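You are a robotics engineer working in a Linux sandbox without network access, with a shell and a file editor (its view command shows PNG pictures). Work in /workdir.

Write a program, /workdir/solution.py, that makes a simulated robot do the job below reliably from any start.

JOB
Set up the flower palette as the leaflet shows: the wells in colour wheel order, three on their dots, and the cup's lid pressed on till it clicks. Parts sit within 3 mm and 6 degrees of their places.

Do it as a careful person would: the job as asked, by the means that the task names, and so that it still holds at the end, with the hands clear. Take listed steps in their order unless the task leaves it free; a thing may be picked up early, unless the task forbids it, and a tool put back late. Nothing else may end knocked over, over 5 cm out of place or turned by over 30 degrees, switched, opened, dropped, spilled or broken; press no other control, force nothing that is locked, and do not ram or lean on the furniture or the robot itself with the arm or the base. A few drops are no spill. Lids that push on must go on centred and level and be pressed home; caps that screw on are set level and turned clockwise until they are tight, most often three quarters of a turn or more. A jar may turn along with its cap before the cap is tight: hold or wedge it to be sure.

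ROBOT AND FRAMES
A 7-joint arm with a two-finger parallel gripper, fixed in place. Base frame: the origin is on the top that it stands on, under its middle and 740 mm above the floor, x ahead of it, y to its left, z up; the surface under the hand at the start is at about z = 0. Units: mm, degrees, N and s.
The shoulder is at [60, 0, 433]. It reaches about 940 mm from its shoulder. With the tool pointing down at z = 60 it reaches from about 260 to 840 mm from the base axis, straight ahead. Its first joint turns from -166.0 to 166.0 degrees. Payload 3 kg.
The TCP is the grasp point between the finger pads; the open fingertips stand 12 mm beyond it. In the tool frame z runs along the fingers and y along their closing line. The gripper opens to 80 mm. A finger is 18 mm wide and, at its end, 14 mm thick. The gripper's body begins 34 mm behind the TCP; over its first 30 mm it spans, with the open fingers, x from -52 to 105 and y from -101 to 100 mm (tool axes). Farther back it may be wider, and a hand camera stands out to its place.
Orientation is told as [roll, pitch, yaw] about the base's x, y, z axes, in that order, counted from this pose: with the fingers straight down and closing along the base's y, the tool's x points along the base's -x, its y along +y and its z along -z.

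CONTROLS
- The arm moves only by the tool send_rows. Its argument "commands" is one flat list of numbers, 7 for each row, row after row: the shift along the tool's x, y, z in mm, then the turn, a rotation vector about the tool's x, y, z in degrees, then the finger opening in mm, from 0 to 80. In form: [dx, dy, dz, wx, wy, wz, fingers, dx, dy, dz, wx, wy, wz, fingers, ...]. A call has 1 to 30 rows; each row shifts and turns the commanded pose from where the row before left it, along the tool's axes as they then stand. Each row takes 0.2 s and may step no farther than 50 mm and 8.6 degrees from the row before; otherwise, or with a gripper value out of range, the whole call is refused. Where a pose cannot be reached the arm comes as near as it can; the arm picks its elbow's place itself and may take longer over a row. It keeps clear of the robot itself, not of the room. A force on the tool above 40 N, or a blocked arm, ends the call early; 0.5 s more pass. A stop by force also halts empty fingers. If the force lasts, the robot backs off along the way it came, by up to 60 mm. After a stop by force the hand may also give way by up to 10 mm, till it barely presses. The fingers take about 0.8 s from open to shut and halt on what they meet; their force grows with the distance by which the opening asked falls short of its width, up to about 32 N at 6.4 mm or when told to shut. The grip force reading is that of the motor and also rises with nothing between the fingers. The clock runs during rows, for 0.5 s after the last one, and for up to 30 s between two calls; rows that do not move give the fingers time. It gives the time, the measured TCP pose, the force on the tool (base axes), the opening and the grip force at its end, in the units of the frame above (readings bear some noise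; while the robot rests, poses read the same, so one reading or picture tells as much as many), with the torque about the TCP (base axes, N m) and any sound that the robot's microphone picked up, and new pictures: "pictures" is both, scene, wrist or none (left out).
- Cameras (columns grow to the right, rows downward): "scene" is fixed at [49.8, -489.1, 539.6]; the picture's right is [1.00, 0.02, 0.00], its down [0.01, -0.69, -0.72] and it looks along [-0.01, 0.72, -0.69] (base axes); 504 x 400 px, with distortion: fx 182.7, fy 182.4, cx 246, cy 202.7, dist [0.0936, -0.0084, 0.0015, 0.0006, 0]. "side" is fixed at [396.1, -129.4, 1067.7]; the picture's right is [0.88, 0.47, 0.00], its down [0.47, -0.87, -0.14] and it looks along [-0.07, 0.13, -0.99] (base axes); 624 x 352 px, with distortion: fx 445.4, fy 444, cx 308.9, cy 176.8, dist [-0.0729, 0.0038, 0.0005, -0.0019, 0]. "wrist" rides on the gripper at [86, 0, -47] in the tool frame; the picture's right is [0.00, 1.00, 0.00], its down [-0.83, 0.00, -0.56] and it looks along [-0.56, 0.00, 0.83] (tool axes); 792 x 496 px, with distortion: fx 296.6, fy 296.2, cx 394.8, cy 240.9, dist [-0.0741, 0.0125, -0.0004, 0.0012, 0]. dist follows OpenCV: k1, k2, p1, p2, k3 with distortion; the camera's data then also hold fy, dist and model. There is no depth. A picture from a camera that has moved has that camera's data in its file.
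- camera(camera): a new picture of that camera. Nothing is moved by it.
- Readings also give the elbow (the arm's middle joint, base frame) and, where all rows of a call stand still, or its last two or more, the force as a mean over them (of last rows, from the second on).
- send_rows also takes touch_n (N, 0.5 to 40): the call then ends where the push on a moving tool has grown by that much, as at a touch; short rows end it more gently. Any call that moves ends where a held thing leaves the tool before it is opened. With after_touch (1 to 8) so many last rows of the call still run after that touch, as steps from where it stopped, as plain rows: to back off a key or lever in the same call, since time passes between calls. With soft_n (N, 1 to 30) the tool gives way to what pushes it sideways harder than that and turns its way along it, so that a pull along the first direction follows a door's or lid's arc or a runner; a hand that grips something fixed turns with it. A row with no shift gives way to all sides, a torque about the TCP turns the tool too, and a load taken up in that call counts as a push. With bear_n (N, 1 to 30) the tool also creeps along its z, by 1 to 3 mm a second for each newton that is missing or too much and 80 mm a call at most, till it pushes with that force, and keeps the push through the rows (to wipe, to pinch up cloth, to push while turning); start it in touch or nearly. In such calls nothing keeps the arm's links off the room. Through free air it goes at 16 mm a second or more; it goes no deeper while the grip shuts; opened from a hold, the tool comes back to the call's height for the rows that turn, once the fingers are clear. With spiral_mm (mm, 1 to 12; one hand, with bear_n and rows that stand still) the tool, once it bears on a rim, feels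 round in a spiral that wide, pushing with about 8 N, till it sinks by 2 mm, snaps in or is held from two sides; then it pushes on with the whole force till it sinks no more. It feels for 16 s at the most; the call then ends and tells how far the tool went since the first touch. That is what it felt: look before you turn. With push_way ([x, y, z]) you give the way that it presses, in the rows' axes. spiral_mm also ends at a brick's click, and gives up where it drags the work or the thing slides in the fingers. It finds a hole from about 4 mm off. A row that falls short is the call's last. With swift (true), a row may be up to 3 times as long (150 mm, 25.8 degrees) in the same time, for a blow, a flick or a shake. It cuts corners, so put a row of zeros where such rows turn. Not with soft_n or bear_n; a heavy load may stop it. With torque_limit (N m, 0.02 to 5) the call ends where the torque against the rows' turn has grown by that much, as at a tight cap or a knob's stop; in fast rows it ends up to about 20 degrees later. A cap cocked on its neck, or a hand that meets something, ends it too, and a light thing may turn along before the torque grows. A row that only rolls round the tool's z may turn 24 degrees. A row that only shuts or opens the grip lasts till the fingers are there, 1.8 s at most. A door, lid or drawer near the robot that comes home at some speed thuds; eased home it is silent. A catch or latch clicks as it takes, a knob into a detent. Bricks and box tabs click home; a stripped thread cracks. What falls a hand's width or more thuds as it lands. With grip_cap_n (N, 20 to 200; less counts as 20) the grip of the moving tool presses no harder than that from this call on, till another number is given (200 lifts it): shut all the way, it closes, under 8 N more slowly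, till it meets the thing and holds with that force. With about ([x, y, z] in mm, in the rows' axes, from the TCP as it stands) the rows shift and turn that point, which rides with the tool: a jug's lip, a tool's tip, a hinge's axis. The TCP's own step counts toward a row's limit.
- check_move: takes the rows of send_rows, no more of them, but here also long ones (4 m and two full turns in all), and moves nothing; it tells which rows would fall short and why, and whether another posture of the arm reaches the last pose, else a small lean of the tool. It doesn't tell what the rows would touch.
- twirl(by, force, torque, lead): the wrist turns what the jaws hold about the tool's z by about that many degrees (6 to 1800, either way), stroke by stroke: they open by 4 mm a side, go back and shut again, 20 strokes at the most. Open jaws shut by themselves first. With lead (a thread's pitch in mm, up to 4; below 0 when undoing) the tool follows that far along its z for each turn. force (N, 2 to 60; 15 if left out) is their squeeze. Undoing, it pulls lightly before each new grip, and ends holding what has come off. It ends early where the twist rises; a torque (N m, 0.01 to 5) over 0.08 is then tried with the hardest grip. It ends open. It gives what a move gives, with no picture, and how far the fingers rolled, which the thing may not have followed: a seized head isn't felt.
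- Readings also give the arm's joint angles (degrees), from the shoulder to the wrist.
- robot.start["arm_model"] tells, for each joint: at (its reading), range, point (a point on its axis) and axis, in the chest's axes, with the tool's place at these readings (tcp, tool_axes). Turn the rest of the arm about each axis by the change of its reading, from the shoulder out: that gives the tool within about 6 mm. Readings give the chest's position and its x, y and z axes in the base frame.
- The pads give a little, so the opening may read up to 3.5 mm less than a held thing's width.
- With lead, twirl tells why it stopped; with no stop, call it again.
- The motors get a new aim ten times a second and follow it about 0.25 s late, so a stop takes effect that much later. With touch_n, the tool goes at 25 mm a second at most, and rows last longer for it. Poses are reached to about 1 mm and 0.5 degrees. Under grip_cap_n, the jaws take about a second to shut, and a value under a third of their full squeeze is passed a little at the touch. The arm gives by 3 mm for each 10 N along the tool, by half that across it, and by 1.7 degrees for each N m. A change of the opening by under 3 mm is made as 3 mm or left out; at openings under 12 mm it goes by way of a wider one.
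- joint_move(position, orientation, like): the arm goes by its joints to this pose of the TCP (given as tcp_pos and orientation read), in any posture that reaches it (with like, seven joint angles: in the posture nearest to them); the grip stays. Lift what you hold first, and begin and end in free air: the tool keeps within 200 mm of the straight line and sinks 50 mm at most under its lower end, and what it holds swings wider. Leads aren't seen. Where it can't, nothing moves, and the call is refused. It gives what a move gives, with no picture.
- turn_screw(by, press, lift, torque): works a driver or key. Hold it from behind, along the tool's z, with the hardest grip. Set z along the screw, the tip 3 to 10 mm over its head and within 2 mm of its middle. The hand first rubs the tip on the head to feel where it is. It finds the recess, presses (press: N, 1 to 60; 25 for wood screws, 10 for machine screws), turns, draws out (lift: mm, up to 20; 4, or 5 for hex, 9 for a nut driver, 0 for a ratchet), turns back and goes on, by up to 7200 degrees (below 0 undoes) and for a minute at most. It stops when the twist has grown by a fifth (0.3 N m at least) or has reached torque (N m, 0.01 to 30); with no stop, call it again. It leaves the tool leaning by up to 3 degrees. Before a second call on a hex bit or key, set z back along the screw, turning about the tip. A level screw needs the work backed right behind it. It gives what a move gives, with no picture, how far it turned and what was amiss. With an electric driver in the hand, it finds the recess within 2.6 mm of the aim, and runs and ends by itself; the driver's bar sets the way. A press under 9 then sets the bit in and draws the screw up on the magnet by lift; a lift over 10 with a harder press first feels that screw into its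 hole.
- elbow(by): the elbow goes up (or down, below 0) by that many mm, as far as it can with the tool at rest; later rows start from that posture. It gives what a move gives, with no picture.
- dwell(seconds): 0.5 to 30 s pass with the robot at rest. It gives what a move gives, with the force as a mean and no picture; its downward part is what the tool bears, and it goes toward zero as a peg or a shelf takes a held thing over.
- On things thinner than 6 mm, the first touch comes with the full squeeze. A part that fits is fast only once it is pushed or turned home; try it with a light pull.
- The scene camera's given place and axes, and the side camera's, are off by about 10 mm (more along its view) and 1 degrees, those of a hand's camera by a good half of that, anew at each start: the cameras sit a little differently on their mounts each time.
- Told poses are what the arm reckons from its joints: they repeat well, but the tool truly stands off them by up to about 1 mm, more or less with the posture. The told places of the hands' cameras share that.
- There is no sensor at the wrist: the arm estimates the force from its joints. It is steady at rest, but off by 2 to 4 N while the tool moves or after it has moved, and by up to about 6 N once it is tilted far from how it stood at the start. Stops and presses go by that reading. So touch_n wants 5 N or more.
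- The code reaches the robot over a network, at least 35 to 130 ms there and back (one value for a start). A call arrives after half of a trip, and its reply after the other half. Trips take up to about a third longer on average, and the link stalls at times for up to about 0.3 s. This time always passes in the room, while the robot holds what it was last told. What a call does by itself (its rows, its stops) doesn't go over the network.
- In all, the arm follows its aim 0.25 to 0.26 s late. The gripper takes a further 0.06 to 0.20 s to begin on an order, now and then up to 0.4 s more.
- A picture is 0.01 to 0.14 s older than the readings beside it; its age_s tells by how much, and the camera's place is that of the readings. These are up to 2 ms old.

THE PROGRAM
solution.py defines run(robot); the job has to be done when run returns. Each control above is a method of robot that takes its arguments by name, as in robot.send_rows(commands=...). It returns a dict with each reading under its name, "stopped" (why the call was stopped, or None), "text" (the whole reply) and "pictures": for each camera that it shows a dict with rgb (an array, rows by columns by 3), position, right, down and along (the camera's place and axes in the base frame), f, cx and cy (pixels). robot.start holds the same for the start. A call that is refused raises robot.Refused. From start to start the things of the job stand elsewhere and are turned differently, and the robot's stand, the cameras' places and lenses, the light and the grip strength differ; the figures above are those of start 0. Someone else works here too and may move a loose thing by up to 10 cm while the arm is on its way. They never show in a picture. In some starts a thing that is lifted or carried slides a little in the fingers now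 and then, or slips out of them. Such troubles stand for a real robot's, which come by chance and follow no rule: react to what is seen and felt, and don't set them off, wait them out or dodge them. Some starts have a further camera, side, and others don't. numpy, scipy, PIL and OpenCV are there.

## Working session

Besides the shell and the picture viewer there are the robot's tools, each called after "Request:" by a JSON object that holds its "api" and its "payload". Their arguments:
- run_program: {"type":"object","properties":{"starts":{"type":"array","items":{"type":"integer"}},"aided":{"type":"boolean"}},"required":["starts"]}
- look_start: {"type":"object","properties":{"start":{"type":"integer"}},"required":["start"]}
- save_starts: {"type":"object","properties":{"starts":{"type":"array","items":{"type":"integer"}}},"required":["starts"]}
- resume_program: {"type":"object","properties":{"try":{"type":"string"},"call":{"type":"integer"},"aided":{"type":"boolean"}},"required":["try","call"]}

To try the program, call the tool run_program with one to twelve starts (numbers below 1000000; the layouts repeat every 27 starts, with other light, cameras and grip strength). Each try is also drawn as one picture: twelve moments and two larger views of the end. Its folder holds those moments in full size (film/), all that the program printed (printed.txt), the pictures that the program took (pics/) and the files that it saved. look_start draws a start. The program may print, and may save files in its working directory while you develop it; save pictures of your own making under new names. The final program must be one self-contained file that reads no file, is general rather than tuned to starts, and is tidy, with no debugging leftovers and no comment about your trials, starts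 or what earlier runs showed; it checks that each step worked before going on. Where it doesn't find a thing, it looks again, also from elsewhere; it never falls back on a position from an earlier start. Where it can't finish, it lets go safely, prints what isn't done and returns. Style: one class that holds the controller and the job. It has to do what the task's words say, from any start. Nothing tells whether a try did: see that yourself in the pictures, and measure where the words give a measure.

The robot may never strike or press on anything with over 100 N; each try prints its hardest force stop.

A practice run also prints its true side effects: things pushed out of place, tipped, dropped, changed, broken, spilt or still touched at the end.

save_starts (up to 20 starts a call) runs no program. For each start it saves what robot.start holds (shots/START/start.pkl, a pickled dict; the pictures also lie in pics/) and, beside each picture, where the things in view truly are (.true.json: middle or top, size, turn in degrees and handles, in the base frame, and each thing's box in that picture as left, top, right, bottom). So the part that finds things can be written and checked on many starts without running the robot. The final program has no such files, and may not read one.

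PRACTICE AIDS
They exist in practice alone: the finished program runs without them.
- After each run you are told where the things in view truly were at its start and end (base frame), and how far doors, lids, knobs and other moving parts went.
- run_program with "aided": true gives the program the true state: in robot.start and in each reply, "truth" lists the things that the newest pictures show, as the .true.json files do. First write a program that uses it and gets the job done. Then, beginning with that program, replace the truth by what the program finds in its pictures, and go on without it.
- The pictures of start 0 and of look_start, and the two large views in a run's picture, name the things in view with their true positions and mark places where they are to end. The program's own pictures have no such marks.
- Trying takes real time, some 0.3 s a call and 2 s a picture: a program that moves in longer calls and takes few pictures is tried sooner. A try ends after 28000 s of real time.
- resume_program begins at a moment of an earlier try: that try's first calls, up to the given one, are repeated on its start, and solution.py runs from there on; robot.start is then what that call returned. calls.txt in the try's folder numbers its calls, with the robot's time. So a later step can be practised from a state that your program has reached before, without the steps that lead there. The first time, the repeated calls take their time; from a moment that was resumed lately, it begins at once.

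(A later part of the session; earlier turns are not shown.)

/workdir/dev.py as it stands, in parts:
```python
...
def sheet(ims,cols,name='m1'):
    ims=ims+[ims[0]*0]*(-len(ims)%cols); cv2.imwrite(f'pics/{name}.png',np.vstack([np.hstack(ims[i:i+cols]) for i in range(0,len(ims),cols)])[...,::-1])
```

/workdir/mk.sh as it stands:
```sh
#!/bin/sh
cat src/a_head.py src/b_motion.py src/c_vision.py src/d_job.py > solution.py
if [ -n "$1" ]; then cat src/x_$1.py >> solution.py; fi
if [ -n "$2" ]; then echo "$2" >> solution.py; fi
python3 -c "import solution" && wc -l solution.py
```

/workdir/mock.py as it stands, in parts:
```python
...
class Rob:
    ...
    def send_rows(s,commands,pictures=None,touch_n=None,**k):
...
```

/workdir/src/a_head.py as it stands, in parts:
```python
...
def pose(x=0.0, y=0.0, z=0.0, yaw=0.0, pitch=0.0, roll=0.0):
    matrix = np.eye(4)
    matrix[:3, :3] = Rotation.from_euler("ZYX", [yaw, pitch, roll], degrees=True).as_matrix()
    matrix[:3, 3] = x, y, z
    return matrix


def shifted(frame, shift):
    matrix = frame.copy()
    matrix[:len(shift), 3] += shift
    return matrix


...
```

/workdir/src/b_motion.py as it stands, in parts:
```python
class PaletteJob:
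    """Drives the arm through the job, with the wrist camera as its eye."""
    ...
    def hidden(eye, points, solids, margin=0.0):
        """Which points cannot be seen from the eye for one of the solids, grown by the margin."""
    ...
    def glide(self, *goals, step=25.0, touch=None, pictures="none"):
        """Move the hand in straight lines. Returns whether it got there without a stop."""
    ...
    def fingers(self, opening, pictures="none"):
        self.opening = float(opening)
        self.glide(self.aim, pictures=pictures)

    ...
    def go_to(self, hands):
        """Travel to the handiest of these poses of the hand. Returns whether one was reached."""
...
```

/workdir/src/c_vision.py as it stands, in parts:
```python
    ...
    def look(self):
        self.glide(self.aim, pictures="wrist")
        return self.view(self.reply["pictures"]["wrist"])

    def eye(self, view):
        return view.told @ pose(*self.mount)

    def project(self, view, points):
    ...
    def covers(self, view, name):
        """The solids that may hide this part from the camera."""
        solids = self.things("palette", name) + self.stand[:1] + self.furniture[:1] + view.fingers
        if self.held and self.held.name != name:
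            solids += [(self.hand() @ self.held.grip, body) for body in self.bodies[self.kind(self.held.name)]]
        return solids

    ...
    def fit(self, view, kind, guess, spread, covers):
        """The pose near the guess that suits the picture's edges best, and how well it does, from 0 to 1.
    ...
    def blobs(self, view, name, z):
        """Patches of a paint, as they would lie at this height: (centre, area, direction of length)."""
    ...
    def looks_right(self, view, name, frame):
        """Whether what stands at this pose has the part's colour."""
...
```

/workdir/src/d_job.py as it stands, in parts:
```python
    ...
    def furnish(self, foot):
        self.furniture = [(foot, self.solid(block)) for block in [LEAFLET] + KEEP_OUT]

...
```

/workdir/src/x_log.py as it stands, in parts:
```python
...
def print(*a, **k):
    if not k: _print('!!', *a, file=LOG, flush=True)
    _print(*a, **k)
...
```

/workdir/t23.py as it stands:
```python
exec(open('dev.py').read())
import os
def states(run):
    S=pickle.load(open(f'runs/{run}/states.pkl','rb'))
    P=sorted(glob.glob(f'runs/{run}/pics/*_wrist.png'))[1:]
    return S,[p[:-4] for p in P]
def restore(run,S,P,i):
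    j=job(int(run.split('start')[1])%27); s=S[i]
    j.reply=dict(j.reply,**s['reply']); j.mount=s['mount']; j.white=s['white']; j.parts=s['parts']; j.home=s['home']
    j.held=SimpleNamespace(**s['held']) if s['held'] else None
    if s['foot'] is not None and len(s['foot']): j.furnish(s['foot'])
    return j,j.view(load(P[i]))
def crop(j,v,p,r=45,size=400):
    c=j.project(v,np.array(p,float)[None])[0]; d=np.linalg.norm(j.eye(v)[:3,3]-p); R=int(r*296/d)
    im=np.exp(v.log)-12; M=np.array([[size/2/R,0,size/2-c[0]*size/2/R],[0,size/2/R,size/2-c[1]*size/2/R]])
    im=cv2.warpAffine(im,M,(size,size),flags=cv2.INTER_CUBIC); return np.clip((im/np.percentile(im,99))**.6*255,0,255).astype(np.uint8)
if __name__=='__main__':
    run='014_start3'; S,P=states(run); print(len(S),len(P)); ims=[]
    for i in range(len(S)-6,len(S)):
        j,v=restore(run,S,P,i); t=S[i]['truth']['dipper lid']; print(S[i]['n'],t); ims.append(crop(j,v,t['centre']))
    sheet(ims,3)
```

```bash
cd /workdir; cut -c1-260 runs/020_start4/log.txt | grep -v spot | tail -22; echo; cut -c1-260 runs/020_start5/log.txt | grep -v spot | tail -14; echo; grep -n -B10 -A8 'limit' runs/020_start10/log.txt | cut -c1-260
```

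```text
  14 j t35.3 [351.0 31.2 172.6] F [-0 0 1] w80.0 q [-65 -40 108 168 64 23 -120]   
  15 j t38.6 [359.4 -3.2 172.2] F [1 0 -0] w80.0 q [-24 4 27 160 -28 38 -14]   
  16 j t40.1 [322.6 -33.3 172.5] F [2 1 -1] w80.0 q [-30 3 20 162 3 42 4]   
  17 s t41.0 [322.7 -33.1 172.4] F [2 1 -1] w80.0 q [-30 3 20 162 3 42 4] {'pictures': 'wrist'}  
  18 j t43.3 [302.2 158.2 162.7] F [1 -1 1] w80.0 q [20 8 15 158 -16 42 -5]   
  19 s t44.2 [302.4 158.1 162.8] F [1 -0 1] w80.0 q [20 8 15 158 -16 42 -5] {'pictures': 'wrist'}  
CAL 6 [-2.14 5.72 2.98 -0.57 -0.15 -0.90] [280.7 120.3 0.2 -0.1 0.0 0.0]
FOOT [181.0 0.0 0.0 0.0 0.0 0.0] [0.99 1.02 1.00]
  20 j t53.9 [282.1 421.7 207.5] F [0 -0 2] w80.0 q [53 15 9 135 -3 41 4]   
  21 s t54.7 [282.1 421.7 207.4] F [0 0 2] w80.0 q [53 15 9 135 -3 40 4] {'pictures': 'wrist'}  
  22 j t58.7 [325.4 -211.6 198.2] F [1 2 -1] w80.0 q [-33 7 -5 148 -1 52 -2]   
  23 s t59.5 [325.9 -211.4 198.2] F [1 2 -1] w80.0 q [-33 7 -5 148 -1 52 -2] {'pictures': 'wrist'}  
  24 j t63.0 [316.9 263.2 198.9] F [1 0 2] w80.0 q [44 10 2 143 -2 54 -2]   
  25 s t63.8 [316.8 263.5 198.8] F [1 0 2] w80.0 q [44 10 2 143 -2 54 -2] {'pictures': 'wrist'}  
  26 j t66.0 [334.8 34.6 198.3] F [1 1 0] w80.0 q [36 -1 -27 160 -5 48 -3]   
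  27 s t66.9 [334.9 34.9 198.2] F [1 1 0] w80.0 q [36 -1 -27 160 -5 48 -3] {'pictures': 'wrist'}  
  28 j t69.8 [282.1 622.2 207.3] F [0 -0 1] w80.0 q [69 40 0 92 6 57 26]   
  29 s t70.6 [282.3 621.2 207.3] F [0 0 1] w80.0 q [69 40 0 93 6 56 26] {'pictures': 'wrist'}  
  30 j t73.0 [253.7 609.2 208.3] F [0 0 2] w80.0 q [71 37 0 97 5 57 22]  the force on the tool passed its limit at 64 N (the readings are from after the stop) 
!! the arm was stopped on its way
!! Not in place: dish, yellow, amber, orange, red, rose, plum, violet, ultramarine, sky blue, teal, green, lime, cup, lid
!! t 73.0 calls 30

  13 j t26.9 [580.0 164.3 207.1] F [-1 -0 -0] w79.9 q [12 24 5 121 1 45 16]   
  14 s t28.5 [580.6 165.0 207.0] F [-0 -0 -0] w79.9 q [12 24 6 120 1 46 16] {'pictures': 'wrist'}  
  15 j t32.0 [141.4 -307.0 198.7] F [1 -0 -0] w79.9 q [-52 4 -26 153 12 50 7]   
  16 s t32.8 [141.8 -307.1 198.7] F [1 -0 0] w79.9 q [-52 4 -26 153 12 50 7] {'pictures': 'wrist'}  
  17 j t35.6 [436.1 26.2 207.1] F [1 -2 1] w79.9 q [-10 2 13 154 3 33 11]   
  18 s t36.4 [436.1 25.8 207.2] F [1 -2 1] w79.9 q [-10 2 13 154 3 33 11] {'pictures': 'wrist'}  
  19 j t38.6 [330.0 -152.3 197.8] F [-0 -1 1] w79.9 q [-27 3 -5 154 8 49 6]   
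  20 s t39.5 [330.3 -152.1 197.8] F [-0 -1 1] w79.9 q [-27 3 -5 154 8 49 6] {'pictures': 'wrist'}  
  21 j t43.0 [724.4 303.3 206.6] F [0 -1 0] w79.9 q [21 53 3 70 5 65 40]   
  22 s t43.9 [724.5 303.1 206.9] F [0 -1 0] w79.9 q [21 53 3 70 5 65 40] {'pictures': 'wrist'}  
  23 j t47.1 [670.0 324.2 208.2] F [1 -2 0] w79.9 q [25 47 2 79 6 65 31]  the force on the tool passed its limit at 48 N (the readings are from after the stop) 
!! the arm was stopped on its way
!! Not in place: dish, yellow, amber, orange, red, rose, plum, violet, ultramarine, sky blue, teal, green, lime, cup, lid
!! t 47.1 calls 23

31-  14 s t25.3 [295.9 459.1 206.9] F [-1 -1 -2] w80.0 q [58 20 5 127 -2 43 4] {'pictures': 'wrist'}  
32-    spot green [211.0 441.9 1.7 -77.9 0.0 -0.0]
33-SHIFT [18.0 0.0]
34-  15 s t27.7 [295.1 459.9 206.9] F [-2 -0 -2] w0.0 q [58 20 5 127 -2 43 4]   
35-  16 j t31.2 [290.9 157.8 89.8] F [-0 0 -0] w0.0 q [53 26 -1 154 107 1 5]   
36-  17 s t32.0 [291.0 158.2 89.8] F [0 1 0] w0.0 q [53 26 -1 154 107 1 5] {'pictures': 'wrist'}  
37-    match palette q0.59 d [-0.5 0.1 -0.2 -0.0 -0.2 -0.3] tilt 0 err [-0.3 -0.9 -0.2 0.3]
38-  18 s t33.9 [291.6 157.9 38.1] F [0 -1 -2] w0.0 q [62 38 -10 147 122 8 -9]   
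39-  19 s t36.0 [291.2 158.1 28.7] F [-1 -1 -0] w0.0 q [63 40 -11 146 124 9 -10] {'touch_n': 6}  
40-  20 s t37.6 [324.2 157.6 28.3] F [-1 0 -2] w0.0 q [57 40 -10 143 115 7 -5]   
41:  21 s t41.1 [347.8 157.9 31.3] F [-1 -2 1] w9.9 q [53 40 -8 142 106 6 0]  stopped in row 14: the force on the tool passed its limit at 87 N (the readings are from after the stop) 
42-  22 s t43.2 [337.9 158.3 95.8] F [0 0 -1] w0.0 q [52 25 -7 155 80 3 26]   
43-  23 s t44.0 [338.0 158.2 96.0] F [0 0 -2] w0.0 q [52 25 -7 155 80 3 26] {'pictures': 'wrist'}  
44-    match palette q0.59 d [-2.5 -0.3 0.2 0.1 -0.2 -0.4] tilt 0 err [0.2 -1.2 0.0 0.5]
45-PLAN dish [-2.1 0.0 28.9 0.0 -20.0 0.0] cost 131  0.8s
46-  24 s t46.4 [338.0 158.2 95.9] F [0 0 -2] w68.1 q [52 25 -7 155 80 3 26]   
47-  25 j t49.2 [326.4 -76.1 84.6] F [-1 -0 -2] w68.1 q [-18 22 2 160 13 18 1]   
48-  27 s t50.1 [326.6 -76.0 84.5] F [-1 -0 -2] w68.1 q [-18 22 2 160 13 18 1] {'pictures': 'wrist'}  
49-    match dish q0.71 d [0.7 -0.4 1.0 0.0 0.4 0.1] tilt 0 err [0.1 -0.6 -0.1 -0.0]
```

View /workdir/runs/020_start4/film.png

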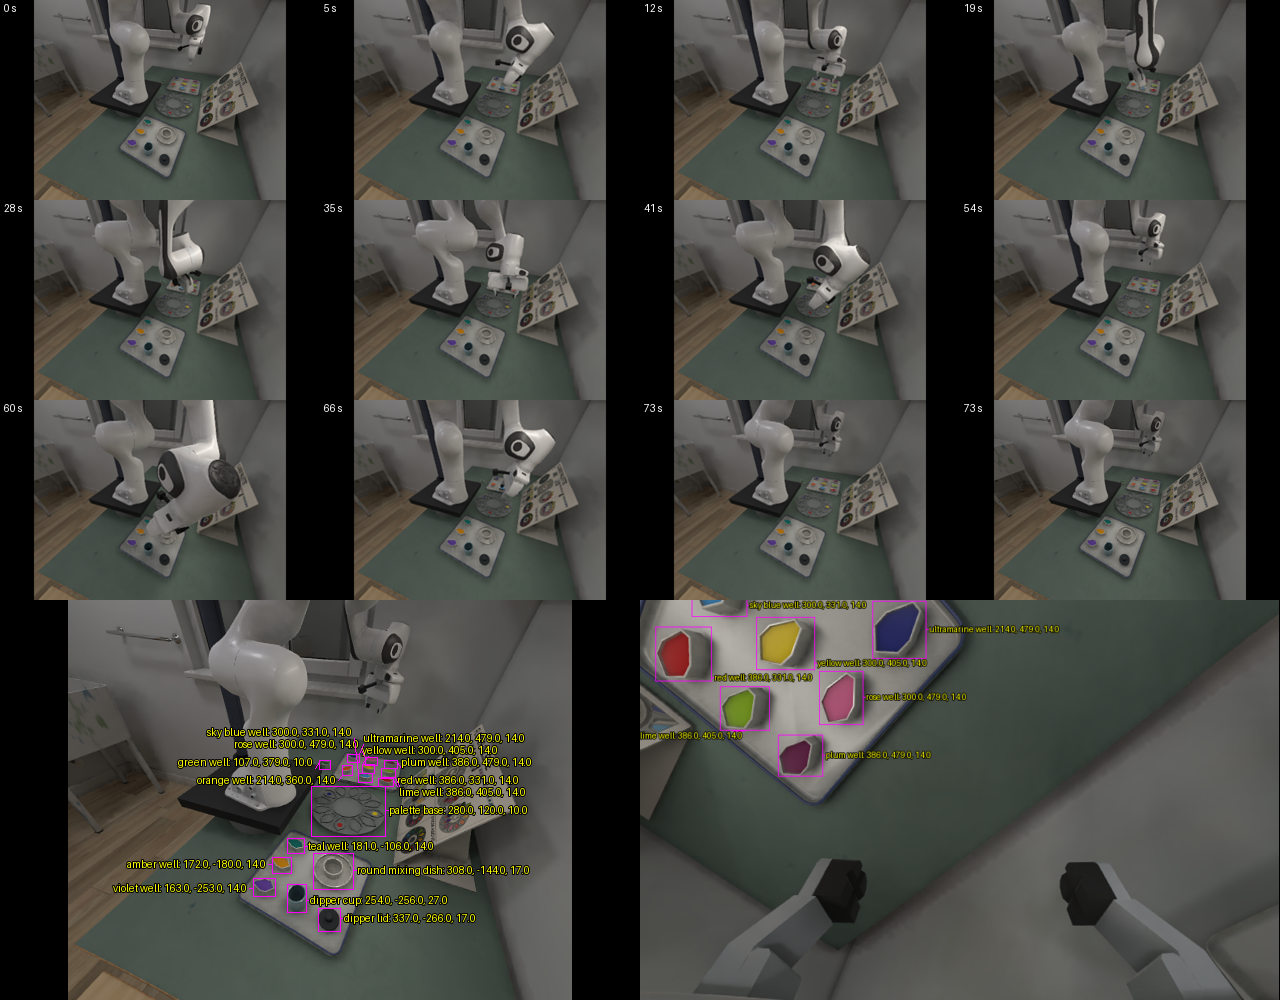

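```bash
cd /workdir; grep -E 'spot|CAL|FOOT' runs/020_start4/log.txt | cut -c1-100; echo; grep -E 'spot|CAL|FOOT' runs/020_start5/log.txt | cut -c1-100; echo; grep -E 'CAL|FOOT|SHIFT' runs/020_start*/log.txt; head -16 runs/020_start4/log.txt | cut -c1-120
```

```text
FOOT [145.0 0.0 0.0 0.0 0.0 0.0] [1.00 1.00 1.00]
CAL 6 [-2.14 5.72 2.98 -0.57 -0.15 -0.90] [280.7 120.3 0.2 -0.1 0.0 0.0]
FOOT [181.0 0.0 0.0 0.0 0.0 0.0] [0.99 1.02 1.00]
    spot green [106.7 382.7 -1.4 -15.6 -0.0 -0.0]
    spot dish [308.4 -144.1 3.9 0.0 -0.0 -0.0]
    spot teal [179.7 -107.5 0.8 -11.6 0.0 -0.0]
    spot cup [253.7 -261.5 -0.2 -0.0 -0.0 -0.0]
    spot lid [337.3 -269.8 1.1 0.0 -0.0 -0.0]
    spot orange [213.8 362.6 1.7 -118.5 0.0 -0.0]
    spot sky blue [300.8 332.3 3.3 8.9 0.0 0.0]
    spot yellow [301.4 405.8 2.4 -11.6 -0.0 0.0]
    spot red [388.7 330.8 2.1 -1.6 -0.0 0.0]
    spot rose [301.0 479.0 5.5 11.1 -0.0 0.0]
    spot amber [170.3 -179.6 1.5 -7.0 0.0 0.0]
    spot violet [161.1 -254.0 2.2 3.3 0.0 -0.0]

FOOT [145.0 0.0 0.0 0.0 0.0 0.0] [1.00 1.00 1.00]
CAL 6 [-11.38 1.44 0.73 0.26 -0.22 -0.03] [362.7 -43.2 0.0 -46.1 0.0 0.0]
FOOT [179.5 0.0 0.0 1.0 0.0 0.0] [0.94 1.03 1.03]
    spot dish [222.1 -265.3 4.5 0.0 0.0 0.0]
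    spot orange [376.8 234.1 -0.2 51.2 0.0 0.0]
    spot teal [154.2 -151.9 2.6 -54.8 0.0 -0.0]
    spot cup [102.1 -314.9 -1.0 0.0 0.0 -0.0]
    spot lid [156.6 -379.0 -0.8 0.0 -0.0 0.0]
    spot sky blue [517.0 92.5 3.8 -35.8 0.0 0.0]
    spot green [456.0 154.5 2.1 -37.8 0.0 0.0]
    spot yellow [570.6 143.7 -1.1 -55.8 0.0 0.0]
    spot amber [97.2 -197.3 -1.8 -50.3 0.0 0.0]
    spot violet [40.4 -245.7 2.7 -40.7 0.0 -0.0]

runs/020_start10/log.txt:FOOT [145.0 0.0 0.0 -0.0 0.0 0.0] [1.00 1.00 1.00]
runs/020_start10/log.txt:CAL 6 [-4.69 3.00 -13.86 -0.67 0.24 0.24] [291.2 158.0 -0.0 -0.7 0.0 0.0]
runs/020_start10/log.txt:FOOT [176.8 0.0 0.0 1.7 0.0 0.0] [0.97 1.02 1.02]
runs/020_start10/log.txt:SHIFT [18.0 0.0]
runs/020_start11/log.txt:FOOT [145.0 -0.0 0.0 0.0 0.0 0.0] [1.00 1.00 1.00]
runs/020_start11/log.txt:CAL 2 [0.62 -2.25 21.31 0.04 -0.07 0.12] [296.6 -129.6 0.0 -39.7 0.0 0.0]
runs/020_start11/log.txt:FOOT [165.0 -0.0 0.0 -4.8 0.0 0.0] [1.03 1.00 0.96]
runs/020_start11/log.txt:SHIFT [0.0 0.0]
runs/020_start2/log.txt:FOOT [145.0 0.0 0.0 0.0 0.0 0.0] [1.00 1.00 1.00]
runs/020_start2/log.txt:CAL 6 [1.48 6.19 4.45 -0.72 -0.17 -0.38] [302.3 -131.0 -0.0 -44.9 0.0 0.0]
runs/020_start2/log.txt:FOOT [157.4 -0.0 0.0 -0.5 0.0 0.0] [1.07 0.99 0.93]
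runs/020_start2/log.txt:SHIFT [0.0 0.0]
runs/020_start4/log.txt:FOOT [145.0 0.0 0.0 0.0 0.0 0.0] [1.00 1.00 1.00]
runs/020_start4/log.txt:CAL 6 [-2.14 5.72 2.98 -0.57 -0.15 -0.90] [280.7 120.3 0.2 -0.1 0.0 0.0]
runs/020_start4/log.txt:FOOT [181.0 0.0 0.0 0.0 0.0 0.0] [0.99 1.02 1.00]
runs/020_start5/log.txt:FOOT [145.0 0.0 0.0 0.0 0.0 0.0] [1.00 1.00 1.00]
runs/020_start5/log.txt:CAL 6 [-11.38 1.44 0.73 0.26 -0.22 -0.03] [362.7 -43.2 0.0 -46.1 0.0 0.0]
runs/020_start5/log.txt:FOOT [179.5 0.0 0.0 1.0 0.0 0.0] [0.94 1.03 1.03]
runs/020_start6/log.txt:FOOT [145.0 -0.0 0.0 0.0 0.0 0.0] [1.00 1.00 1.00]
runs/020_start6/log.txt:CAL 6 [-0.73 3.11 15.43 0.22 -0.49 0.18] [388.7 -13.7 0.0 -44.0 0.0 0.0]
runs/020_start6/log.txt:FOOT [184.0 0.0 0.0 0.0 0.0 0.0] [0.99 1.01 0.99]
runs/020_start6/log.txt:SHIFT [0.0 0.0]
runs/020_start7/log.txt:FOOT [145.0 0.0 0.0 -0.0 0.0 0.0] [1.00 1.00 1.00]
runs/020_start7/log.txt:CAL 6 [-2.67 -1.43 -3.85 0.15 -0.08 0.14] [305.0 119.7 0.0 3.6 0.0 0.0]
runs/020_start7/log.txt:FOOT [165.5 0.0 0.0 -3.6 0.0 0.0] [0.96 1.02 1.02]
runs/020_start7/log.txt:SHIFT [0.0 0.0]
runs/020_start9/log.txt:FOOT [145.0 0.0 0.0 0.0 0.0 0.0] [1.00 1.00 1.00]
runs/020_start9/log.txt:CAL 6 [-0.67 2.24 -0.45 -0.70 0.30 0.06] [336.1 -104.8 -0.0 -46.5 0.0 0.0]
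runs/020_start9/log.txt:FOOT [152.9 -0.0 0.0 1.2 0.0 0.0] [0.99 1.02 1.00]
runs/020_start9/log.txt:SHIFT [0.0 0.0]
  1 j t1.9 [212.1 210.8 299.8] F [1 1 0] w80.0 q [70 -33 -18 168 -11 59 9]   
  2 s t2.8 [212.2 211.0 299.7] F [0 1 0] w80.0 q [70 -33 -18 168 -11 59 9] {'pictures': 'wrist'}  
FOOT [145.0 0.0 0.0 0.0 0.0 0.0] [1.00 1.00 1.00]
  3 j t5.2 [326.8 111.5 212.0] F [0 1 -0] w80.0 q [19 -3 0 158 11 51 10]   
  4 s t6.1 [326.6 111.7 212.1] F [-0 1 -0] w80.0 q [19 -3 0 158 11 51 10] {'pictures': 'wrist'}  
  5 j t8.3 [325.5 255.3 172.1] F [2 -0 1] w80.0 q [37 14 3 144 14 48 13]   
  6 s t9.9 [325.0 256.2 172.3] F [2 -0 1] w80.0 q [37 14 3 144 15 48 13] {'pictures': 'wrist'}  
  7 j t11.8 [318.4 213.6 172.4] F [0 0 2] w80.0 q [40 8 3 154 -22 39 -16]   
  8 j t14.9 [306.8 172.8 172.3] F [0 -1 2] w80.0 q [112 39 -76 152 -121 -23 21]   
  9 j t18.9 [290.9 135.5 172.6] F [0 1 -0] w80.0 q [2 6 18 160 -154 -1 -35]   
  10 j t22.2 [271.0 102.1 172.7] F [-0 1 -0] w80.0 q [2 10 0 161 -135 -14 -136]   
  11 s t23.1 [270.9 102.1 172.6] F [-0 1 -0] w80.0 q [2 10 0 161 -135 -14 -136] {'pictures': 'wrist'}  
  12 j t28.0 [325.6 92.2 172.5] F [-1 0 0] w80.0 q [-44 11 42 161 -130 -2 -89]   
  13 j t30.3 [339.6 62.9 172.2] F [0 1 0] w80.0 q [-1 2 2 165 -115 7 -43]   
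  14 j t35.3 [351.0 31.2 172.6] F [-0 0 1] w80.0 q [-65 -40 108 168 64 23 -120]   
  15 j t38.6 [359.4 -3.2 172.2] F [1 0 -0] w80.0 q [-24 4 27 160 -28 38 -14]   
```

```bash
cd /workdir; ls runs/020_start10/pics | head -14; python3 - <<'E'
import cv2,glob,numpy as np
P=sorted(glob.glob('/workdir/runs/020_start10/pics/*_wrist.png'))
print(P[7:11])
ims=[cv2.imread(p) for p in (P[2],P[3],P[8],P[9])]
ims=[np.clip((i/np.percentile(i,99))**.8*255,0,255).astype(np.uint8) for i in ims]
cv2.imwrite('/workdir/pics/m1.png',np.vstack([np.hstack(ims[:2]),np.hstack(ims[2:])]))
E
```

```text
000_scene.json
000_scene.png
000_side.json
000_side.png
000_wrist.json
000_wrist.png
002_wrist.json
002_wrist.png
004_wrist.json
004_wrist.png
007_wrist.json
007_wrist.png
009_wrist.json
009_wrist.png
['/workdir/runs/020_start10/pics/018_wrist.png', '/workdir/runs/020_start10/pics/022_wrist.png', '/workdir/runs/020_start10/pics/030_wrist.png', '/workdir/runs/020_start10/pics/035_wrist.png']
```

View /workdir/pics/m1.png

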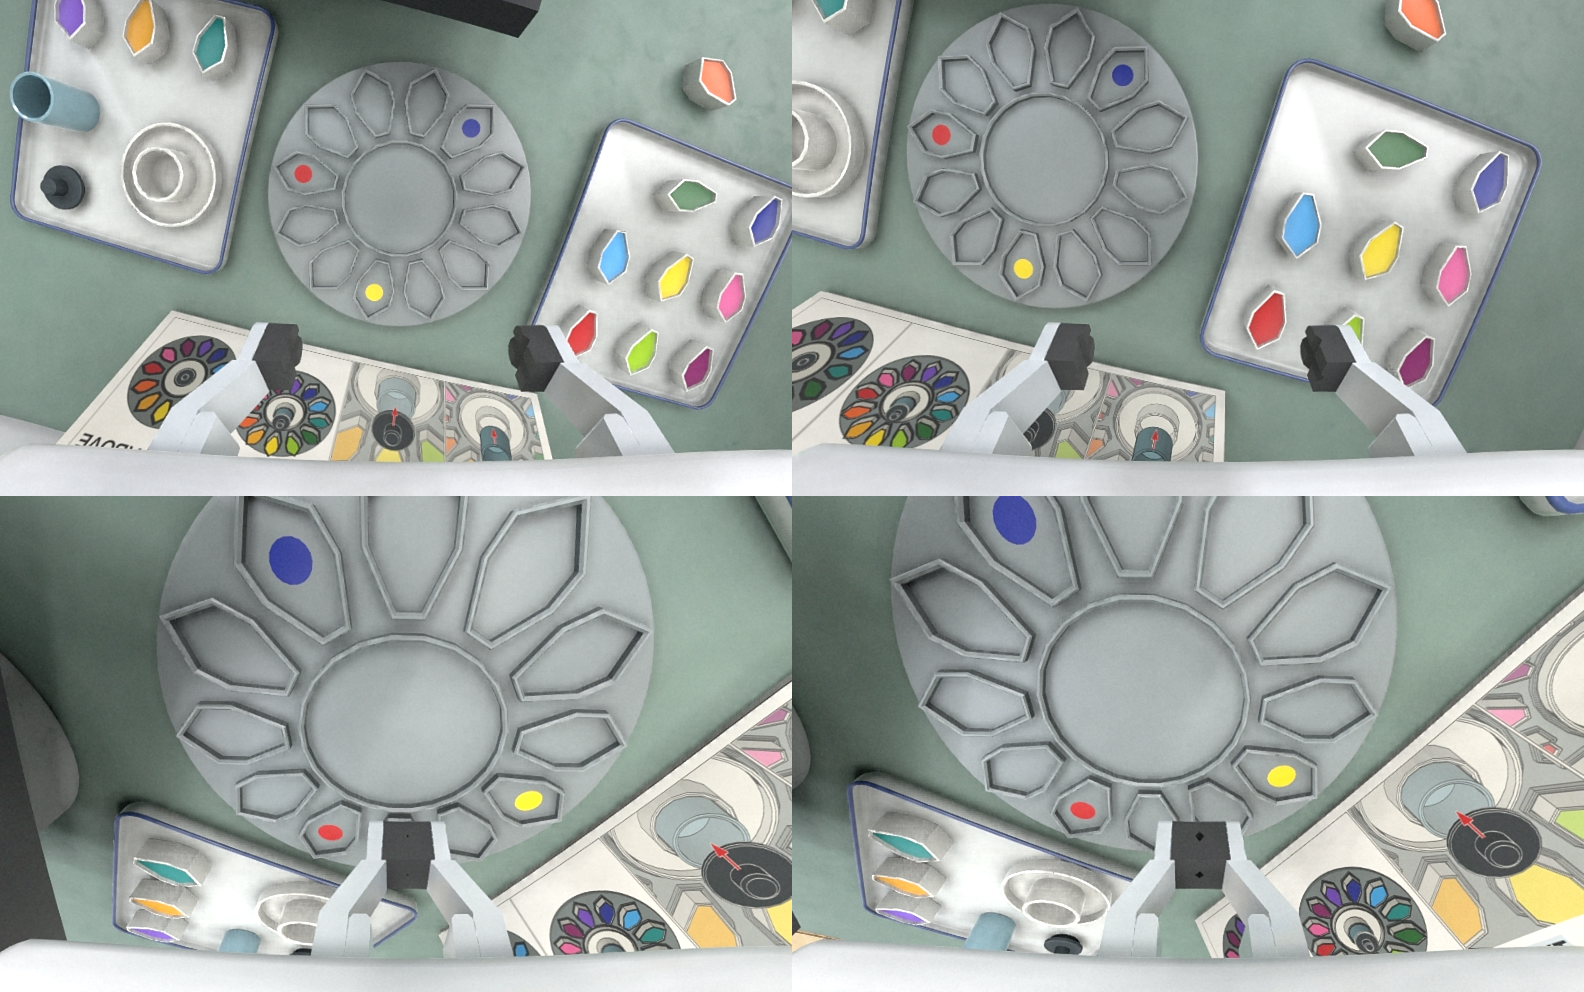

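```bash
cd /workdir; sed -n 15,26p runs/020_start10/calls.txt | cut -c1-200; cp solution.py /tmp/sol_log.py; cat > solution.py <<'E'
import numpy as np
from scipy.spatial.transform import Rotation
def run(robot):
    r=robot.start
    R=Rotation.from_euler('xyz',r['orientation'],degrees=True).as_matrix()@np.diag([-1,1,-1])
    print(r['tcp_pos'],r['orientation'])
    for i in range(10):
        d=np.array([3,0,0])@R
        r=robot.send_rows(commands=[*(d/2),0,0,0,0]*2,pictures='wrist' if i in(0,6,8,9) else 'none',touch_n=25)
        t=[x for x in r.get('truth') or [] if 'palette' in x['name']]
        print(i,r['tcp_pos'],r['wrist_force'],r['wrist_torque'],r['grip_width'],r['stopped'],t and (t[0]['centre'],t[0]['tilt'],t[0]['foot_top_z']))
E
```

```text
15 27.7 s send_rows
16 31.2 s joint_move
17 32.0 s send_rows
18 33.9 s send_rows
19 36.0 s send_rows
20 37.6 s send_rows
21 41.1 s send_rows
22 43.2 s send_rows
23 44.0 s send_rows
24 46.4 s send_rows
25 49.2 s joint_move
26 49.3 s check_move
```

Request:
{"api": "resume_program", "payload": {"try": "020_start10", "call": 20, "aided": true}}

```text
start 10: the program ran to its end; ended at 48 s after 10 calls; force stops 1, the hardest at 72 N; side effects: none; picture: runs/021_start10/film.png
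truly, at the start (base frame, mm): palette base middle [291.0, 159.0, 10.0], turned -91.0 degrees; yellow well middle [296.0, 457.0, 14.0], turned -105.0 degrees; amber well middle [191.0, -123.0, 14.0], turned -91.0 degrees; orange well middle [95.0, 434.0, 10.0], turned 146.0 degrees; red well middle [378.0, 378.0, 14.0], turned -94.0 degrees; rose well middle [301.0, 530.0, 14.0], turned -82.0 degrees; plum well middle [386.0, 525.0, 14.0], turned -95.0 degrees; violet well middle [190.0, -197.0, 14.0], turned -81.0 degrees; ultramarine well middle [215.0, 535.0, 14.0], turned -96.0 degrees; sky blue well middle [292.0, 383.0, 14.0], turned -84.0 degrees; teal well middle [193.0, -49.0, 14.0], turned -95.0 degrees; green well middle [211.0, 442.0, 14.0], turned -168.0 degrees; lime well middle [382.0, 452.0, 14.0], turned -98.0 degrees; round mixing dish middle [324.0, -74.0, 17.0], turned 89.0 degrees; dipper cup middle [281.0, -191.0, 27.0], turned 89.0 degrees; dipper lid middle [364.0, -193.0, 17.0], turned 89.0 degrees
truly, at the end (base frame, mm): palette base middle [304.0, 159.0, 10.0], turned -91.0 degrees; yellow well middle [296.0, 457.0, 14.0], turned -105.0 degrees; amber well middle [191.0, -123.0, 14.0], turned -91.0 degrees; orange well middle [95.0, 434.0, 10.0], turned 146.0 degrees; red well middle [378.0, 378.0, 14.0], turned -94.0 degrees; rose well middle [301.0, 530.0, 14.0], turned -82.0 degrees; plum well middle [386.0, 525.0, 14.0], turned -95.0 degrees; violet well middle [190.0, -197.0, 14.0], turned -81.0 degrees; ultramarine well middle [215.0, 535.0, 14.0], turned -96.0 degrees; sky blue well middle [292.0, 383.0, 14.0], turned -84.0 degrees; teal well middle [193.0, -49.0, 14.0], turned -95.0 degrees; green well middle [211.0,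 442.0, 14.0], turned -168.0 degrees; lime well middle [382.0, 452.0, 14.0], turned -98.0 degrees; round mixing dish middle [324.0, -74.0, 17.0], turned 89.0 degrees; dipper cup middle [281.0, -191.0, 27.0], turned 89.0 degrees; dipper lid middle [364.0, -193.0, 17.0], turned 89.0 degrees
[324.3, 157.7, 28.4] [-0.2, 0.2, -60.0]
0 [327.3, 158.2, 28.2] [-0.2, -0.6, -1.9] [-0.14, -0.07, -0.01] 0.0 None ([291.0, 159.0, 10.0], 0, [0.0, 19.0])
1 [327.7, 158.1, 28.2] [-6.9, -1.3, -0.8] [-0.14, -0.08, -0.07] 0.0 None ([291.0, 159.0, 10.0], 0, [0.0, 19.0])
2 [329.3, 158.4, 28.8] [-9.7, 1.2, 1.2] [-0.21, 0.02, -0.05] 0.0 None ([292.0, 159.0, 10.0], 0, [0.0, 19.0])
3 [332.0, 158.4, 29.9] [-12.5, 0.2, 2.9] [-0.24, 0.0, -0.13] 0.0 None ([295.0, 159.0, 10.0], 0, [0.0, 19.0])
4 [334.2, 158.6, 29.8] [-14.5, -0.1, 4.5] [-0.24, -0.09, -0.08] 0.0 None ([297.0, 159.0, 10.0], 0, [0.0, 19.0])
5 [337.7, 159.0, 30.0] [-13.3, -0.7, 5.2] [-0.07, 0.0, 0.02] 0.0 None ([301.0, 159.0, 10.0], 0, [0.0, 19.0])
6 [340.3, 158.8, 30.6] [-14.4, -1.7, 6.1] [0.01, -0.13, 0.03] 0.0 None ([303.0, 159.0, 10.0], 0, [0.0, 19.0])
7 [344.2, 158.4, 31.5] [1.0, -0.8, -1.5] [0.05, 0.1, 0.02] 10.0 stopped in row 2: the force on the tool passed its limit at 72 N (the readings are from after the stop); the commanded pose is now the measured one ([304.0, 159.0, 10.0], 0, [0.0, 19.0])
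8 [347.2, 159.0, 31.3] [0.3, 0.5, -2.3] [-0.2, -0.09, 0.06] 0.0 None ([304.0, 159.0, 10.0], 0, [0.0, 19.0])
9 [350.0, 159.2, 31.2] [-0.3, -0.5, -1.7] [-0.09, -0.07, 0.03] 0.0 None ([304.0, 159.0, 10.0], 0, [0.0, 19.0])
```

```bash
cd /workdir; sed -n '/SHIFT/,/^PLAN/p' runs/019_start19/log.txt | cut -c1-170; cat > src/x_push.py <<'E'

def run(robot):
    j=PaletteJob(robot); j.opening=0.0
    c=np.array([291.0,159.0]); j.parts['palette']=pose(*c); j.furnish(pose(468,159))
    def truth():
        j.look(); t=[x for x in j.reply.get('truth') or [] if 'palette' in x['name']][0]; print('  pal',t['centre'],t['yaw'],t['tilt']); return np.array(t['centre'][:2])
    for yaw,lean,z,d in ((180,0,1.5,(1,0)),(180,0,1.5,(-1,0)),(180,12,1.5,(1,0))):
        d=np.array(d,float); s,co=np.sin(np.radians(lean)),np.cos(np.radians(lean))
        if not j.go_to([pose(*c,90,yaw,lean)]): print('no'); continue
        zt=14+z+12*co+9*abs(s)
        j.glide(shifted(j.aim,(0,0,zt+8-j.aim[2,3])),step=12); j.glide(shifted(j.aim,(0,0,-8)),step=2,touch=6)
        j.glide(shifted(j.aim,36*d),step=8)
        print(yaw,lean,z,d)
        for i in range(7):
            ok=j.glide(shifted(j.aim,4*d),step=2,touch=20); r=j.reply
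            print(i,r['tcp_pos'],r['wrist_force'],r['grip_width'],r['stopped'] or '')
            if not ok: break
        j.glide(shifted(j.aim,-10*d)); j.glide(shifted(j.aim,(0,0,60))); c=truth()
E
./mk.sh push
```

```text
SHIFT [18.4 -18.4]
  15 s t30.7 [278.8 -168.0 162.8] F [0 -0 0] w0.0 q [-41 4 9 163 -33 38 -14]   
  16 j t34.0 [220.4 -194.2 89.8] F [-0 2 0] w0.0 q [-60 27 -4 151 -139 -2 -14]   
  17 s t34.9 [220.5 -194.3 89.9] F [-0 2 0] w0.0 q [-60 27 -4 151 -139 -2 -14] {'pictures': 'wrist'}  
    match palette q0.54 d [0.2 0.5 -0.2 -0.1 0.1 0.4] tilt 0 err [0.7 0.4 -0.3 0.4]
  18 s t36.8 [220.7 -193.8 38.2] F [0 1 -1] w0.0 q [-69 38 5 146 -143 5 -12]   
  19 s t39.0 [220.3 -193.7 28.3] F [-1 1 2] w0.0 q [-70 40 6 146 -144 6 -11] {'touch_n': 6}  
  20 s t40.6 [243.9 -217.6 28.8] F [-1 1 0] w0.0 q [-64 40 2 141 -138 1 -14]   
  21 s t44.8 [266.2 -239.8 29.4] F [-10 9 5] w0.0 q [-55 42 -5 136 -132 -5 -17]   
  22 s t46.8 [262.2 -235.0 93.7] F [-0 1 -0] w0.0 q [-42 31 -18 142 -131 -12 -16]   
  23 s t47.6 [262.1 -235.2 93.4] F [-0 1 -0] w0.0 q [-42 31 -18 142 -131 -12 -16] {'pictures': 'wrist'}  
    match palette q0.55 d [1.4 0.8 0.0 -0.2 0.1 0.4] tilt 0 err [0.7 -0.4 -0.2 0.2]
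PLAN dish [-2.4 0.0 28.9 0.0 -20.0 0.0] cost 143  0.7s
1192 solution.py
```

Request:
{"api": "resume_program", "payload": {"try": "020_start10", "call": 15, "aided": true}}

```text
start 10: the program ran to its end; ended at 79 s after 38 calls; force stops 0; side effects: none; picture: runs/022_start10/film.png
truly, at the start (base frame, mm): palette base middle [291.0, 159.0, 10.0], turned -91.0 degrees; yellow well middle [296.0, 457.0, 14.0], turned -105.0 degrees; amber well middle [191.0, -123.0, 14.0], turned -91.0 degrees; orange well middle [95.0, 434.0, 10.0], turned 146.0 degrees; red well middle [378.0, 378.0, 14.0], turned -94.0 degrees; rose well middle [301.0, 530.0, 14.0], turned -82.0 degrees; plum well middle [386.0, 525.0, 14.0], turned -95.0 degrees; violet well middle [190.0, -197.0, 14.0], turned -81.0 degrees; ultramarine well middle [215.0, 535.0, 14.0], turned -96.0 degrees; sky blue well middle [292.0, 383.0, 14.0], turned -84.0 degrees; teal well middle [193.0, -49.0, 14.0], turned -95.0 degrees; green well middle [211.0, 442.0, 14.0], turned -168.0 degrees; lime well middle [382.0, 452.0, 14.0], turned -98.0 degrees; round mixing dish middle [324.0, -74.0, 17.0], turned 89.0 degrees; dipper cup middle [281.0, -191.0, 27.0], turned 89.0 degrees; dipper lid middle [364.0, -193.0, 17.0], turned 89.0 degrees
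truly, at the end (base frame, mm): palette base middle [303.0, 159.0, 10.0], turned -91.0 degrees; yellow well middle [296.0, 457.0, 14.0], turned -105.0 degrees; amber well middle [191.0, -123.0, 14.0], turned -91.0 degrees; orange well middle [95.0, 434.0, 10.0], turned 146.0 degrees; red well middle [378.0, 378.0, 14.0], turned -94.0 degrees; rose well middle [301.0, 530.0, 14.0], turned -82.0 degrees; plum well middle [386.0, 525.0, 14.0], turned -95.0 degrees; violet well middle [190.0, -197.0, 14.0], turned -81.0 degrees; ultramarine well middle [215.0, 535.0, 14.0], turned -96.0 degrees; sky blue well middle [292.0, 383.0, 14.0], turned -84.0 degrees; teal well middle [193.0, -49.0, 14.0], turned -95.0 degrees; green well middle [211.0, 442.0, 14.0], turned -168.0 degrees; lime well middle [382.0, 452.0, 14.0], turned -98.0 degrees; round mixing dish middle [324.0, -74.0, 17.0], turned 89.0 degrees; dipper cup middle [281.0, -191.0, 27.0], turned 89.0 degrees; dipper lid middle [364.0, -193.0, 17.0], turned 89.0 degrees
180 0 1.5 [1. 0.]
0 [331.4, 159.3, 27.8] [-1.5, -1.4, -1.3] 0.0 
1 [332.8, 158.7, 27.7] [-7.2, -2.0, -0.8] 0.0 
2 [334.5, 158.7, 28.8] [-12.5, -1.2, 3.1] 0.0 
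3 [337.8, 159.2, 28.9] [-14.4, -3.1, 5.7] 0.0 
4 [340.5, 159.1, 29.2] [-17.3, -1.2, 10.1] 0.0 
5 [344.9, 158.8, 28.6] [-1.4, 1.0, -0.7] 0.0 stopped in row 3: the force on the tool changed by as much as was asked; the commanded pose now lies on the row's line, as far along as the tool got
  pal [303.0, 159.0, 10.0] -91.0 0
180 0 1.5 [-1.  0.]
0 [263.1, 159.5, 27.7] [0.1, 0.1, -1.2] 0.0 
1 [260.8, 159.2, 27.3] [2.7, 1.0, -3.1] 0.0 
2 [260.3, 159.2, 27.4] [6.6, 0.1, -3.0] 0.0 
3 [260.3, 159.2, 27.4] [6.6, 0.1, -3.2] 0.0 
4 [260.3, 159.2, 27.4] [6.6, 0.0, -3.4] 0.0 
5 [260.3, 159.2, 27.4] [6.6, 0.0, -3.2] 0.0 
6 [260.3, 159.2, 27.4] [6.6, 0.1, -3.2] 0.0 
  pal [303.0, 159.0, 10.0] -91.0 0
180 12 1.5 [1. 0.]
0 [342.4, 159.5, 29.5] [-0.2, -0.3, 0.7] 0.0 
1 [346.4, 159.3, 29.6] [-1.7, -0.8, 0.4] 0.0 
2 [349.1, 159.1, 30.2] [-5.8, -1.8, 3.4] 0.0 
3 [352.1, 159.0, 30.9] [0.2, 0.3, 3.0] 0.0 stopped in row 3: the force on the tool changed by as much as was asked; the commanded pose now lies on the row's line, as far along as the tool got
  pal [303.0, 159.0, 10.0] -91.0 0
```

```bash
cd /workdir; cat > src/x_push.py <<'E'

def run(robot):
    j=PaletteJob(robot)
    P=pose(291.0,159.0,0,-1); j.parts['palette']=P; j.furnish(pose(468,159))
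    def truth():
        j.look(); t=[x for x in j.reply.get('truth') or [] if 'palette' in x['name']][0]; print('  pal',t['centre'],t['yaw'],t['tilt']); return pose(*t['centre'][:2],0,t['yaw']+90)
    for th,z,d in ((15,1.5,(1,0)),(-15,1.5,(-1,0)),(45,2.0,(1,0)),(-45,1.0,(-1,0))):
        d=np.array(d,float); j.fingers(28)
        H=P@pose(yaw=th)@pose(89.3,0,26+z,180)
        if not j.go_to([shifted(H,(0,0,60))]): print('no'); continue
        j.glide(shifted(H,(0,0,8)),step=12); j.glide(H,step=2,touch=6)
        j.fingers(0); r=j.reply
        print(th,z,d,r['tcp_pos'],r['wrist_force'],r['grip_width'])
        for i in range(4):
            ok=j.glide(shifted(j.aim,6*d),step=2,touch=20); r=j.reply
            print(i,r['tcp_pos'],r['wrist_force'],r['grip_width'],r['stopped'] or '')
            if not ok: break
        j.fingers(28); j.glide(shifted(j.aim,(0,0,60))); P=truth()
E
./mk.sh push
```

```text
1192 solution.py
```

Request:
{"api": "resume_program", "payload": {"try": "020_start10", "call": 15, "aided": true}}

```text
start 10: the program ran to its end; ended at 93 s after 48 calls; force stops 0; side effects: none; picture: runs/023_start10/film.png
truly, at the start (base frame, mm): palette base middle [291.0, 159.0, 10.0], turned -91.0 degrees; yellow well middle [296.0, 457.0, 14.0], turned -105.0 degrees; amber well middle [191.0, -123.0, 14.0], turned -91.0 degrees; orange well middle [95.0, 434.0, 10.0], turned 146.0 degrees; red well middle [378.0, 378.0, 14.0], turned -94.0 degrees; rose well middle [301.0, 530.0, 14.0], turned -82.0 degrees; plum well middle [386.0, 525.0, 14.0], turned -95.0 degrees; violet well middle [190.0, -197.0, 14.0], turned -81.0 degrees; ultramarine well middle [215.0, 535.0, 14.0], turned -96.0 degrees; sky blue well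 middle [292.0, 383.0, 14.0], turned -84.0 degrees; teal well middle [193.0, -49.0, 14.0], turned -95.0 degrees; green well middle [211.0, 442.0, 14.0], turned -168.0 degrees; lime well middle [382.0, 452.0, 14.0], turned -98.0 degrees; round mixing dish middle [324.0, -74.0, 17.0], turned 89.0 degrees; dipper cup middle [281.0, -191.0, 27.0], turned 89.0 degrees; dipper lid middle [364.0, -193.0, 17.0], turned 89.0 degrees
truly, at the end (base frame, mm): palette base middle [292.0, 162.0, 10.0], turned -95.0 degrees; yellow well middle [296.0, 457.0, 14.0], turned -105.0 degrees; amber well middle [191.0, -123.0, 14.0], turned -91.0 degrees; orange well middle [95.0, 434.0, 10.0], turned 146.0 degrees; red well middle [378.0, 378.0, 14.0], turned -94.0 degrees; rose well middle [301.0, 530.0, 14.0], turned -82.0 degrees; plum well middle [386.0, 525.0, 14.0], turned -95.0 degrees; violet well middle [190.0, -197.0, 14.0], turned -81.0 degrees; ultramarine well middle [215.0, 535.0, 14.0], turned -96.0 degrees; sky blue well middle [292.0, 383.0, 14.0], turned -84.0 degrees; teal well middle [193.0, -49.0, 14.0], turned -95.0 degrees; green well middle [211.0, 442.0, 14.0], turned -168.0 degrees; lime well middle [382.0, 452.0, 14.0], turned -98.0 degrees; round mixing dish middle [324.0, -74.0, 17.0], turned 89.0 degrees; dipper cup middle [281.0, -191.0, 27.0], turned 89.0 degrees; dipper lid middle [364.0, -193.0, 17.0], turned 89.0 degrees
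15 1.5 [1. 0.] [377.8, 180.7, 27.8] [0.4, 0.3, -1.9] 17.9
0 [378.9, 180.6, 27.5] [-11.8, 0.5, 2.9] 17.9 
1 [385.4, 179.9, 27.1] [-12.2, 0.6, 0.2] 17.9 
2 [392.4, 179.9, 26.8] [-10.0, -2.0, -0.7] 17.9 
3 [398.4, 179.8, 26.4] [-11.5, -1.4, 2.3] 17.8 
  pal [311.0, 159.0, 10.0] -91.0 0
-15 1.5 [-1.  0.] [396.6, 133.9, 27.6] [-1.9, -3.5, 0.2] 17.7
0 [394.2, 134.0, 27.6] [5.7, -0.8, -0.4] 17.7 
1 [388.0, 134.1, 27.5] [5.9, -0.6, -1.3] 17.7 
2 [382.9, 134.2, 27.6] [6.7, -1.6, -1.6] 17.7 
3 [377.1, 134.0, 27.7] [7.1, -0.5, -0.4] 17.7 
  pal [292.0, 160.0, 10.0] -92.0 0
45 2.0 [1. 0.] [357.3, 220.8, 28.3] [-0.6, -0.6, 0.2] 17.9
0 [359.1, 220.3, 27.9] [-9.7, -1.2, 1.6] 17.8 
1 [364.8, 220.6, 27.4] [-9.3, -3.4, 1.1] 17.9 
2 [371.2, 220.4, 27.3] [-8.4, -0.2, -0.8] 17.9 
3 [377.0, 220.6, 27.1] [-8.4, -1.1, -0.3] 17.8 
  pal [310.0, 161.0, 10.0] -93.0 0
-45 1.0 [-1.  0.] [369.7, 94.9, 27.0] [0.7, 0.3, -3.2] 17.7
0 [366.3, 94.4, 26.9] [5.7, -2.6, -2.4] 17.7 
1 [360.4, 93.8, 26.8] [7.0, -0.6, -1.3] 17.8 
2 [354.9, 94.5, 26.8] [7.7, -2.6, -1.4] 17.8 
3 [349.3, 94.4, 26.9] [8.0, -0.6, -2.9] 17.8 
  pal [292.0, 162.0, 10.0] -95.0 0
```

```bash
cd /workdir; cat > t28.py <<'E'
exec(open('t23.py').read().split("if __name__")[0])
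np.set_printoptions(suppress=True,linewidth=170,precision=1)
ims=[]
for run,idx in (('020_start4',(2,6,8,10)),('020_start5',(6,10))):
    S,P=states(run); print([s['n'] for s in S])
    for i in idx:
        j,v=restore(run,S,P,i); j.mount=S[-1]['mount']; j.white=S[-1]['white']; j.furnish(S[-1]['foot'])
        im=np.exp(v.log)-12; ims.append(cv2.resize(np.clip((im/np.percentile(im,99))**.8*255,0,255).astype(np.uint8),None,fx=.75,fy=.75))
        for name in ('plum','lime','ultramarine','red','rose'):
            t=S[i]['truth'].get(name+' well')
            if not t: continue
            T=pose(*t['centre'][:2],4,t['yaw']+90); j.parts.pop(name,None)
            b=[(c[:2].round(),round(a)) for c,a,d in j.blobs(v,name,20) if np.linalg.norm(c[:2]-T[:2,3])<30]
            f,q=j.fit(v,'well',T,(3,3,2,6,0,0),j.covers(v,name))
            print(run,i,name,j.project(v,T[:3,3]+(0,0,20)).round(),b,'q%.2f'%q,j.looks_right(v,name,f),j.hidden(j.eye(v)[:3,3],T[None,:3,3]+(0,0,20),j.covers(v,name)))
sheet(ims,2)
E
python3 t28.py
```

```text
[2, 4, 6, 11, 17, 19, 21, 23, 25, 27, 29]
020_start4 2 plum [622. 390.] [(array([372., 485.]), 127)] q0.31 False [False]
020_start4 2 lime [547. 373.] [] q0.00 False [ True]
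020_start4 2 ultramarine [698. 201.] [(array([214., 483.]), 748)] q0.46 True [False]
020_start4 2 red [465. 354.] [(array([388., 333.]), 928)] q0.46 True [False]
020_start4 2 rose [660. 300.] [(array([301., 484.]), 857)] q0.45 True [False]
020_start4 6 plum [335. 292.] [(array([389., 481.]), 753)] q0.43 True [False]
020_start4 6 lime [289. 232.] [(array([388., 406.]), 906)] q0.46 True [False]
020_start4 6 ultramarine [498. 212.] [(array([214., 481.]), 790)] q0.44 True [False]
020_start4 6 red [236. 161.] [(array([388., 331.]), 938)] q0.51 True [False]
020_start4 6 rose [411. 254.] [(array([301., 481.]), 878)] q0.51 True [False]
020_start4 8 plum [480. 458.] [(array([389., 483.]), 734)] q0.39 True [False]
020_start4 8 lime [435. 410.] [(array([389., 408.]), 872)] q0.37 True [False]
020_start4 8 ultramarine [621. 356.] [(array([212., 484.]), 636)] q0.47 True [False]
020_start4 8 red [386. 357.] [(array([388., 333.]), 896)] q0.43 True [False]
020_start4 8 rose [549. 409.] [(array([305., 485.]), 676)] q0.00 True [ True]
020_start4 10 plum [194. 180.] [(array([388., 478.]), 798)] q0.46 True [False]
020_start4 10 lime [116. 124.] [(array([388., 402.]), 906)] q0.46 True [False]
020_start4 10 ultramarine [304. -11.] [] q0.55 True [False]
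020_start4 10 red [29. 62.] [(array([389., 328.]), 898)] q0.46 True [False]
020_start4 10 rose [241.  95.] [(array([301., 478.]), 900)] q0.51 True [False]
[2, 4, 6, 8, 10, 12, 14, 16, 18, 20, 22]
020_start5 6 plum [379. 302.] [(array([685., 135.]), 761)] q0.39 True [False]
020_start5 6 lime [322. 256.] [(array([631.,  82.]), 882)] q0.40 True [False]
020_start5 6 ultramarine [521. 181.] [(array([561., 259.]), 805)] q0.42 True [False]
020_start5 6 red [257. 203.] [(array([578.,  29.]), 914)] q0.47 True [False]
020_start5 6 rose [444. 247.] [(array([623., 197.]), 888)] q0.49 True [False]
020_start5 10 plum [219. 223.] [(array([682., 133.]), 788)] q0.40 True [False]
020_start5 10 lime [141. 191.] [(array([630.,  80.]), 883)] q0.35 True [False]
020_start5 10 ultramarine [272.  15.] [] q0.49 True [False]
020_start5 10 red [ 61. 158.] [(array([577.,  27.]), 883)] q0.36 True [False]
020_start5 10 rose [241. 132.] [(array([621., 195.]), 882)] q0.46 True [False]
```

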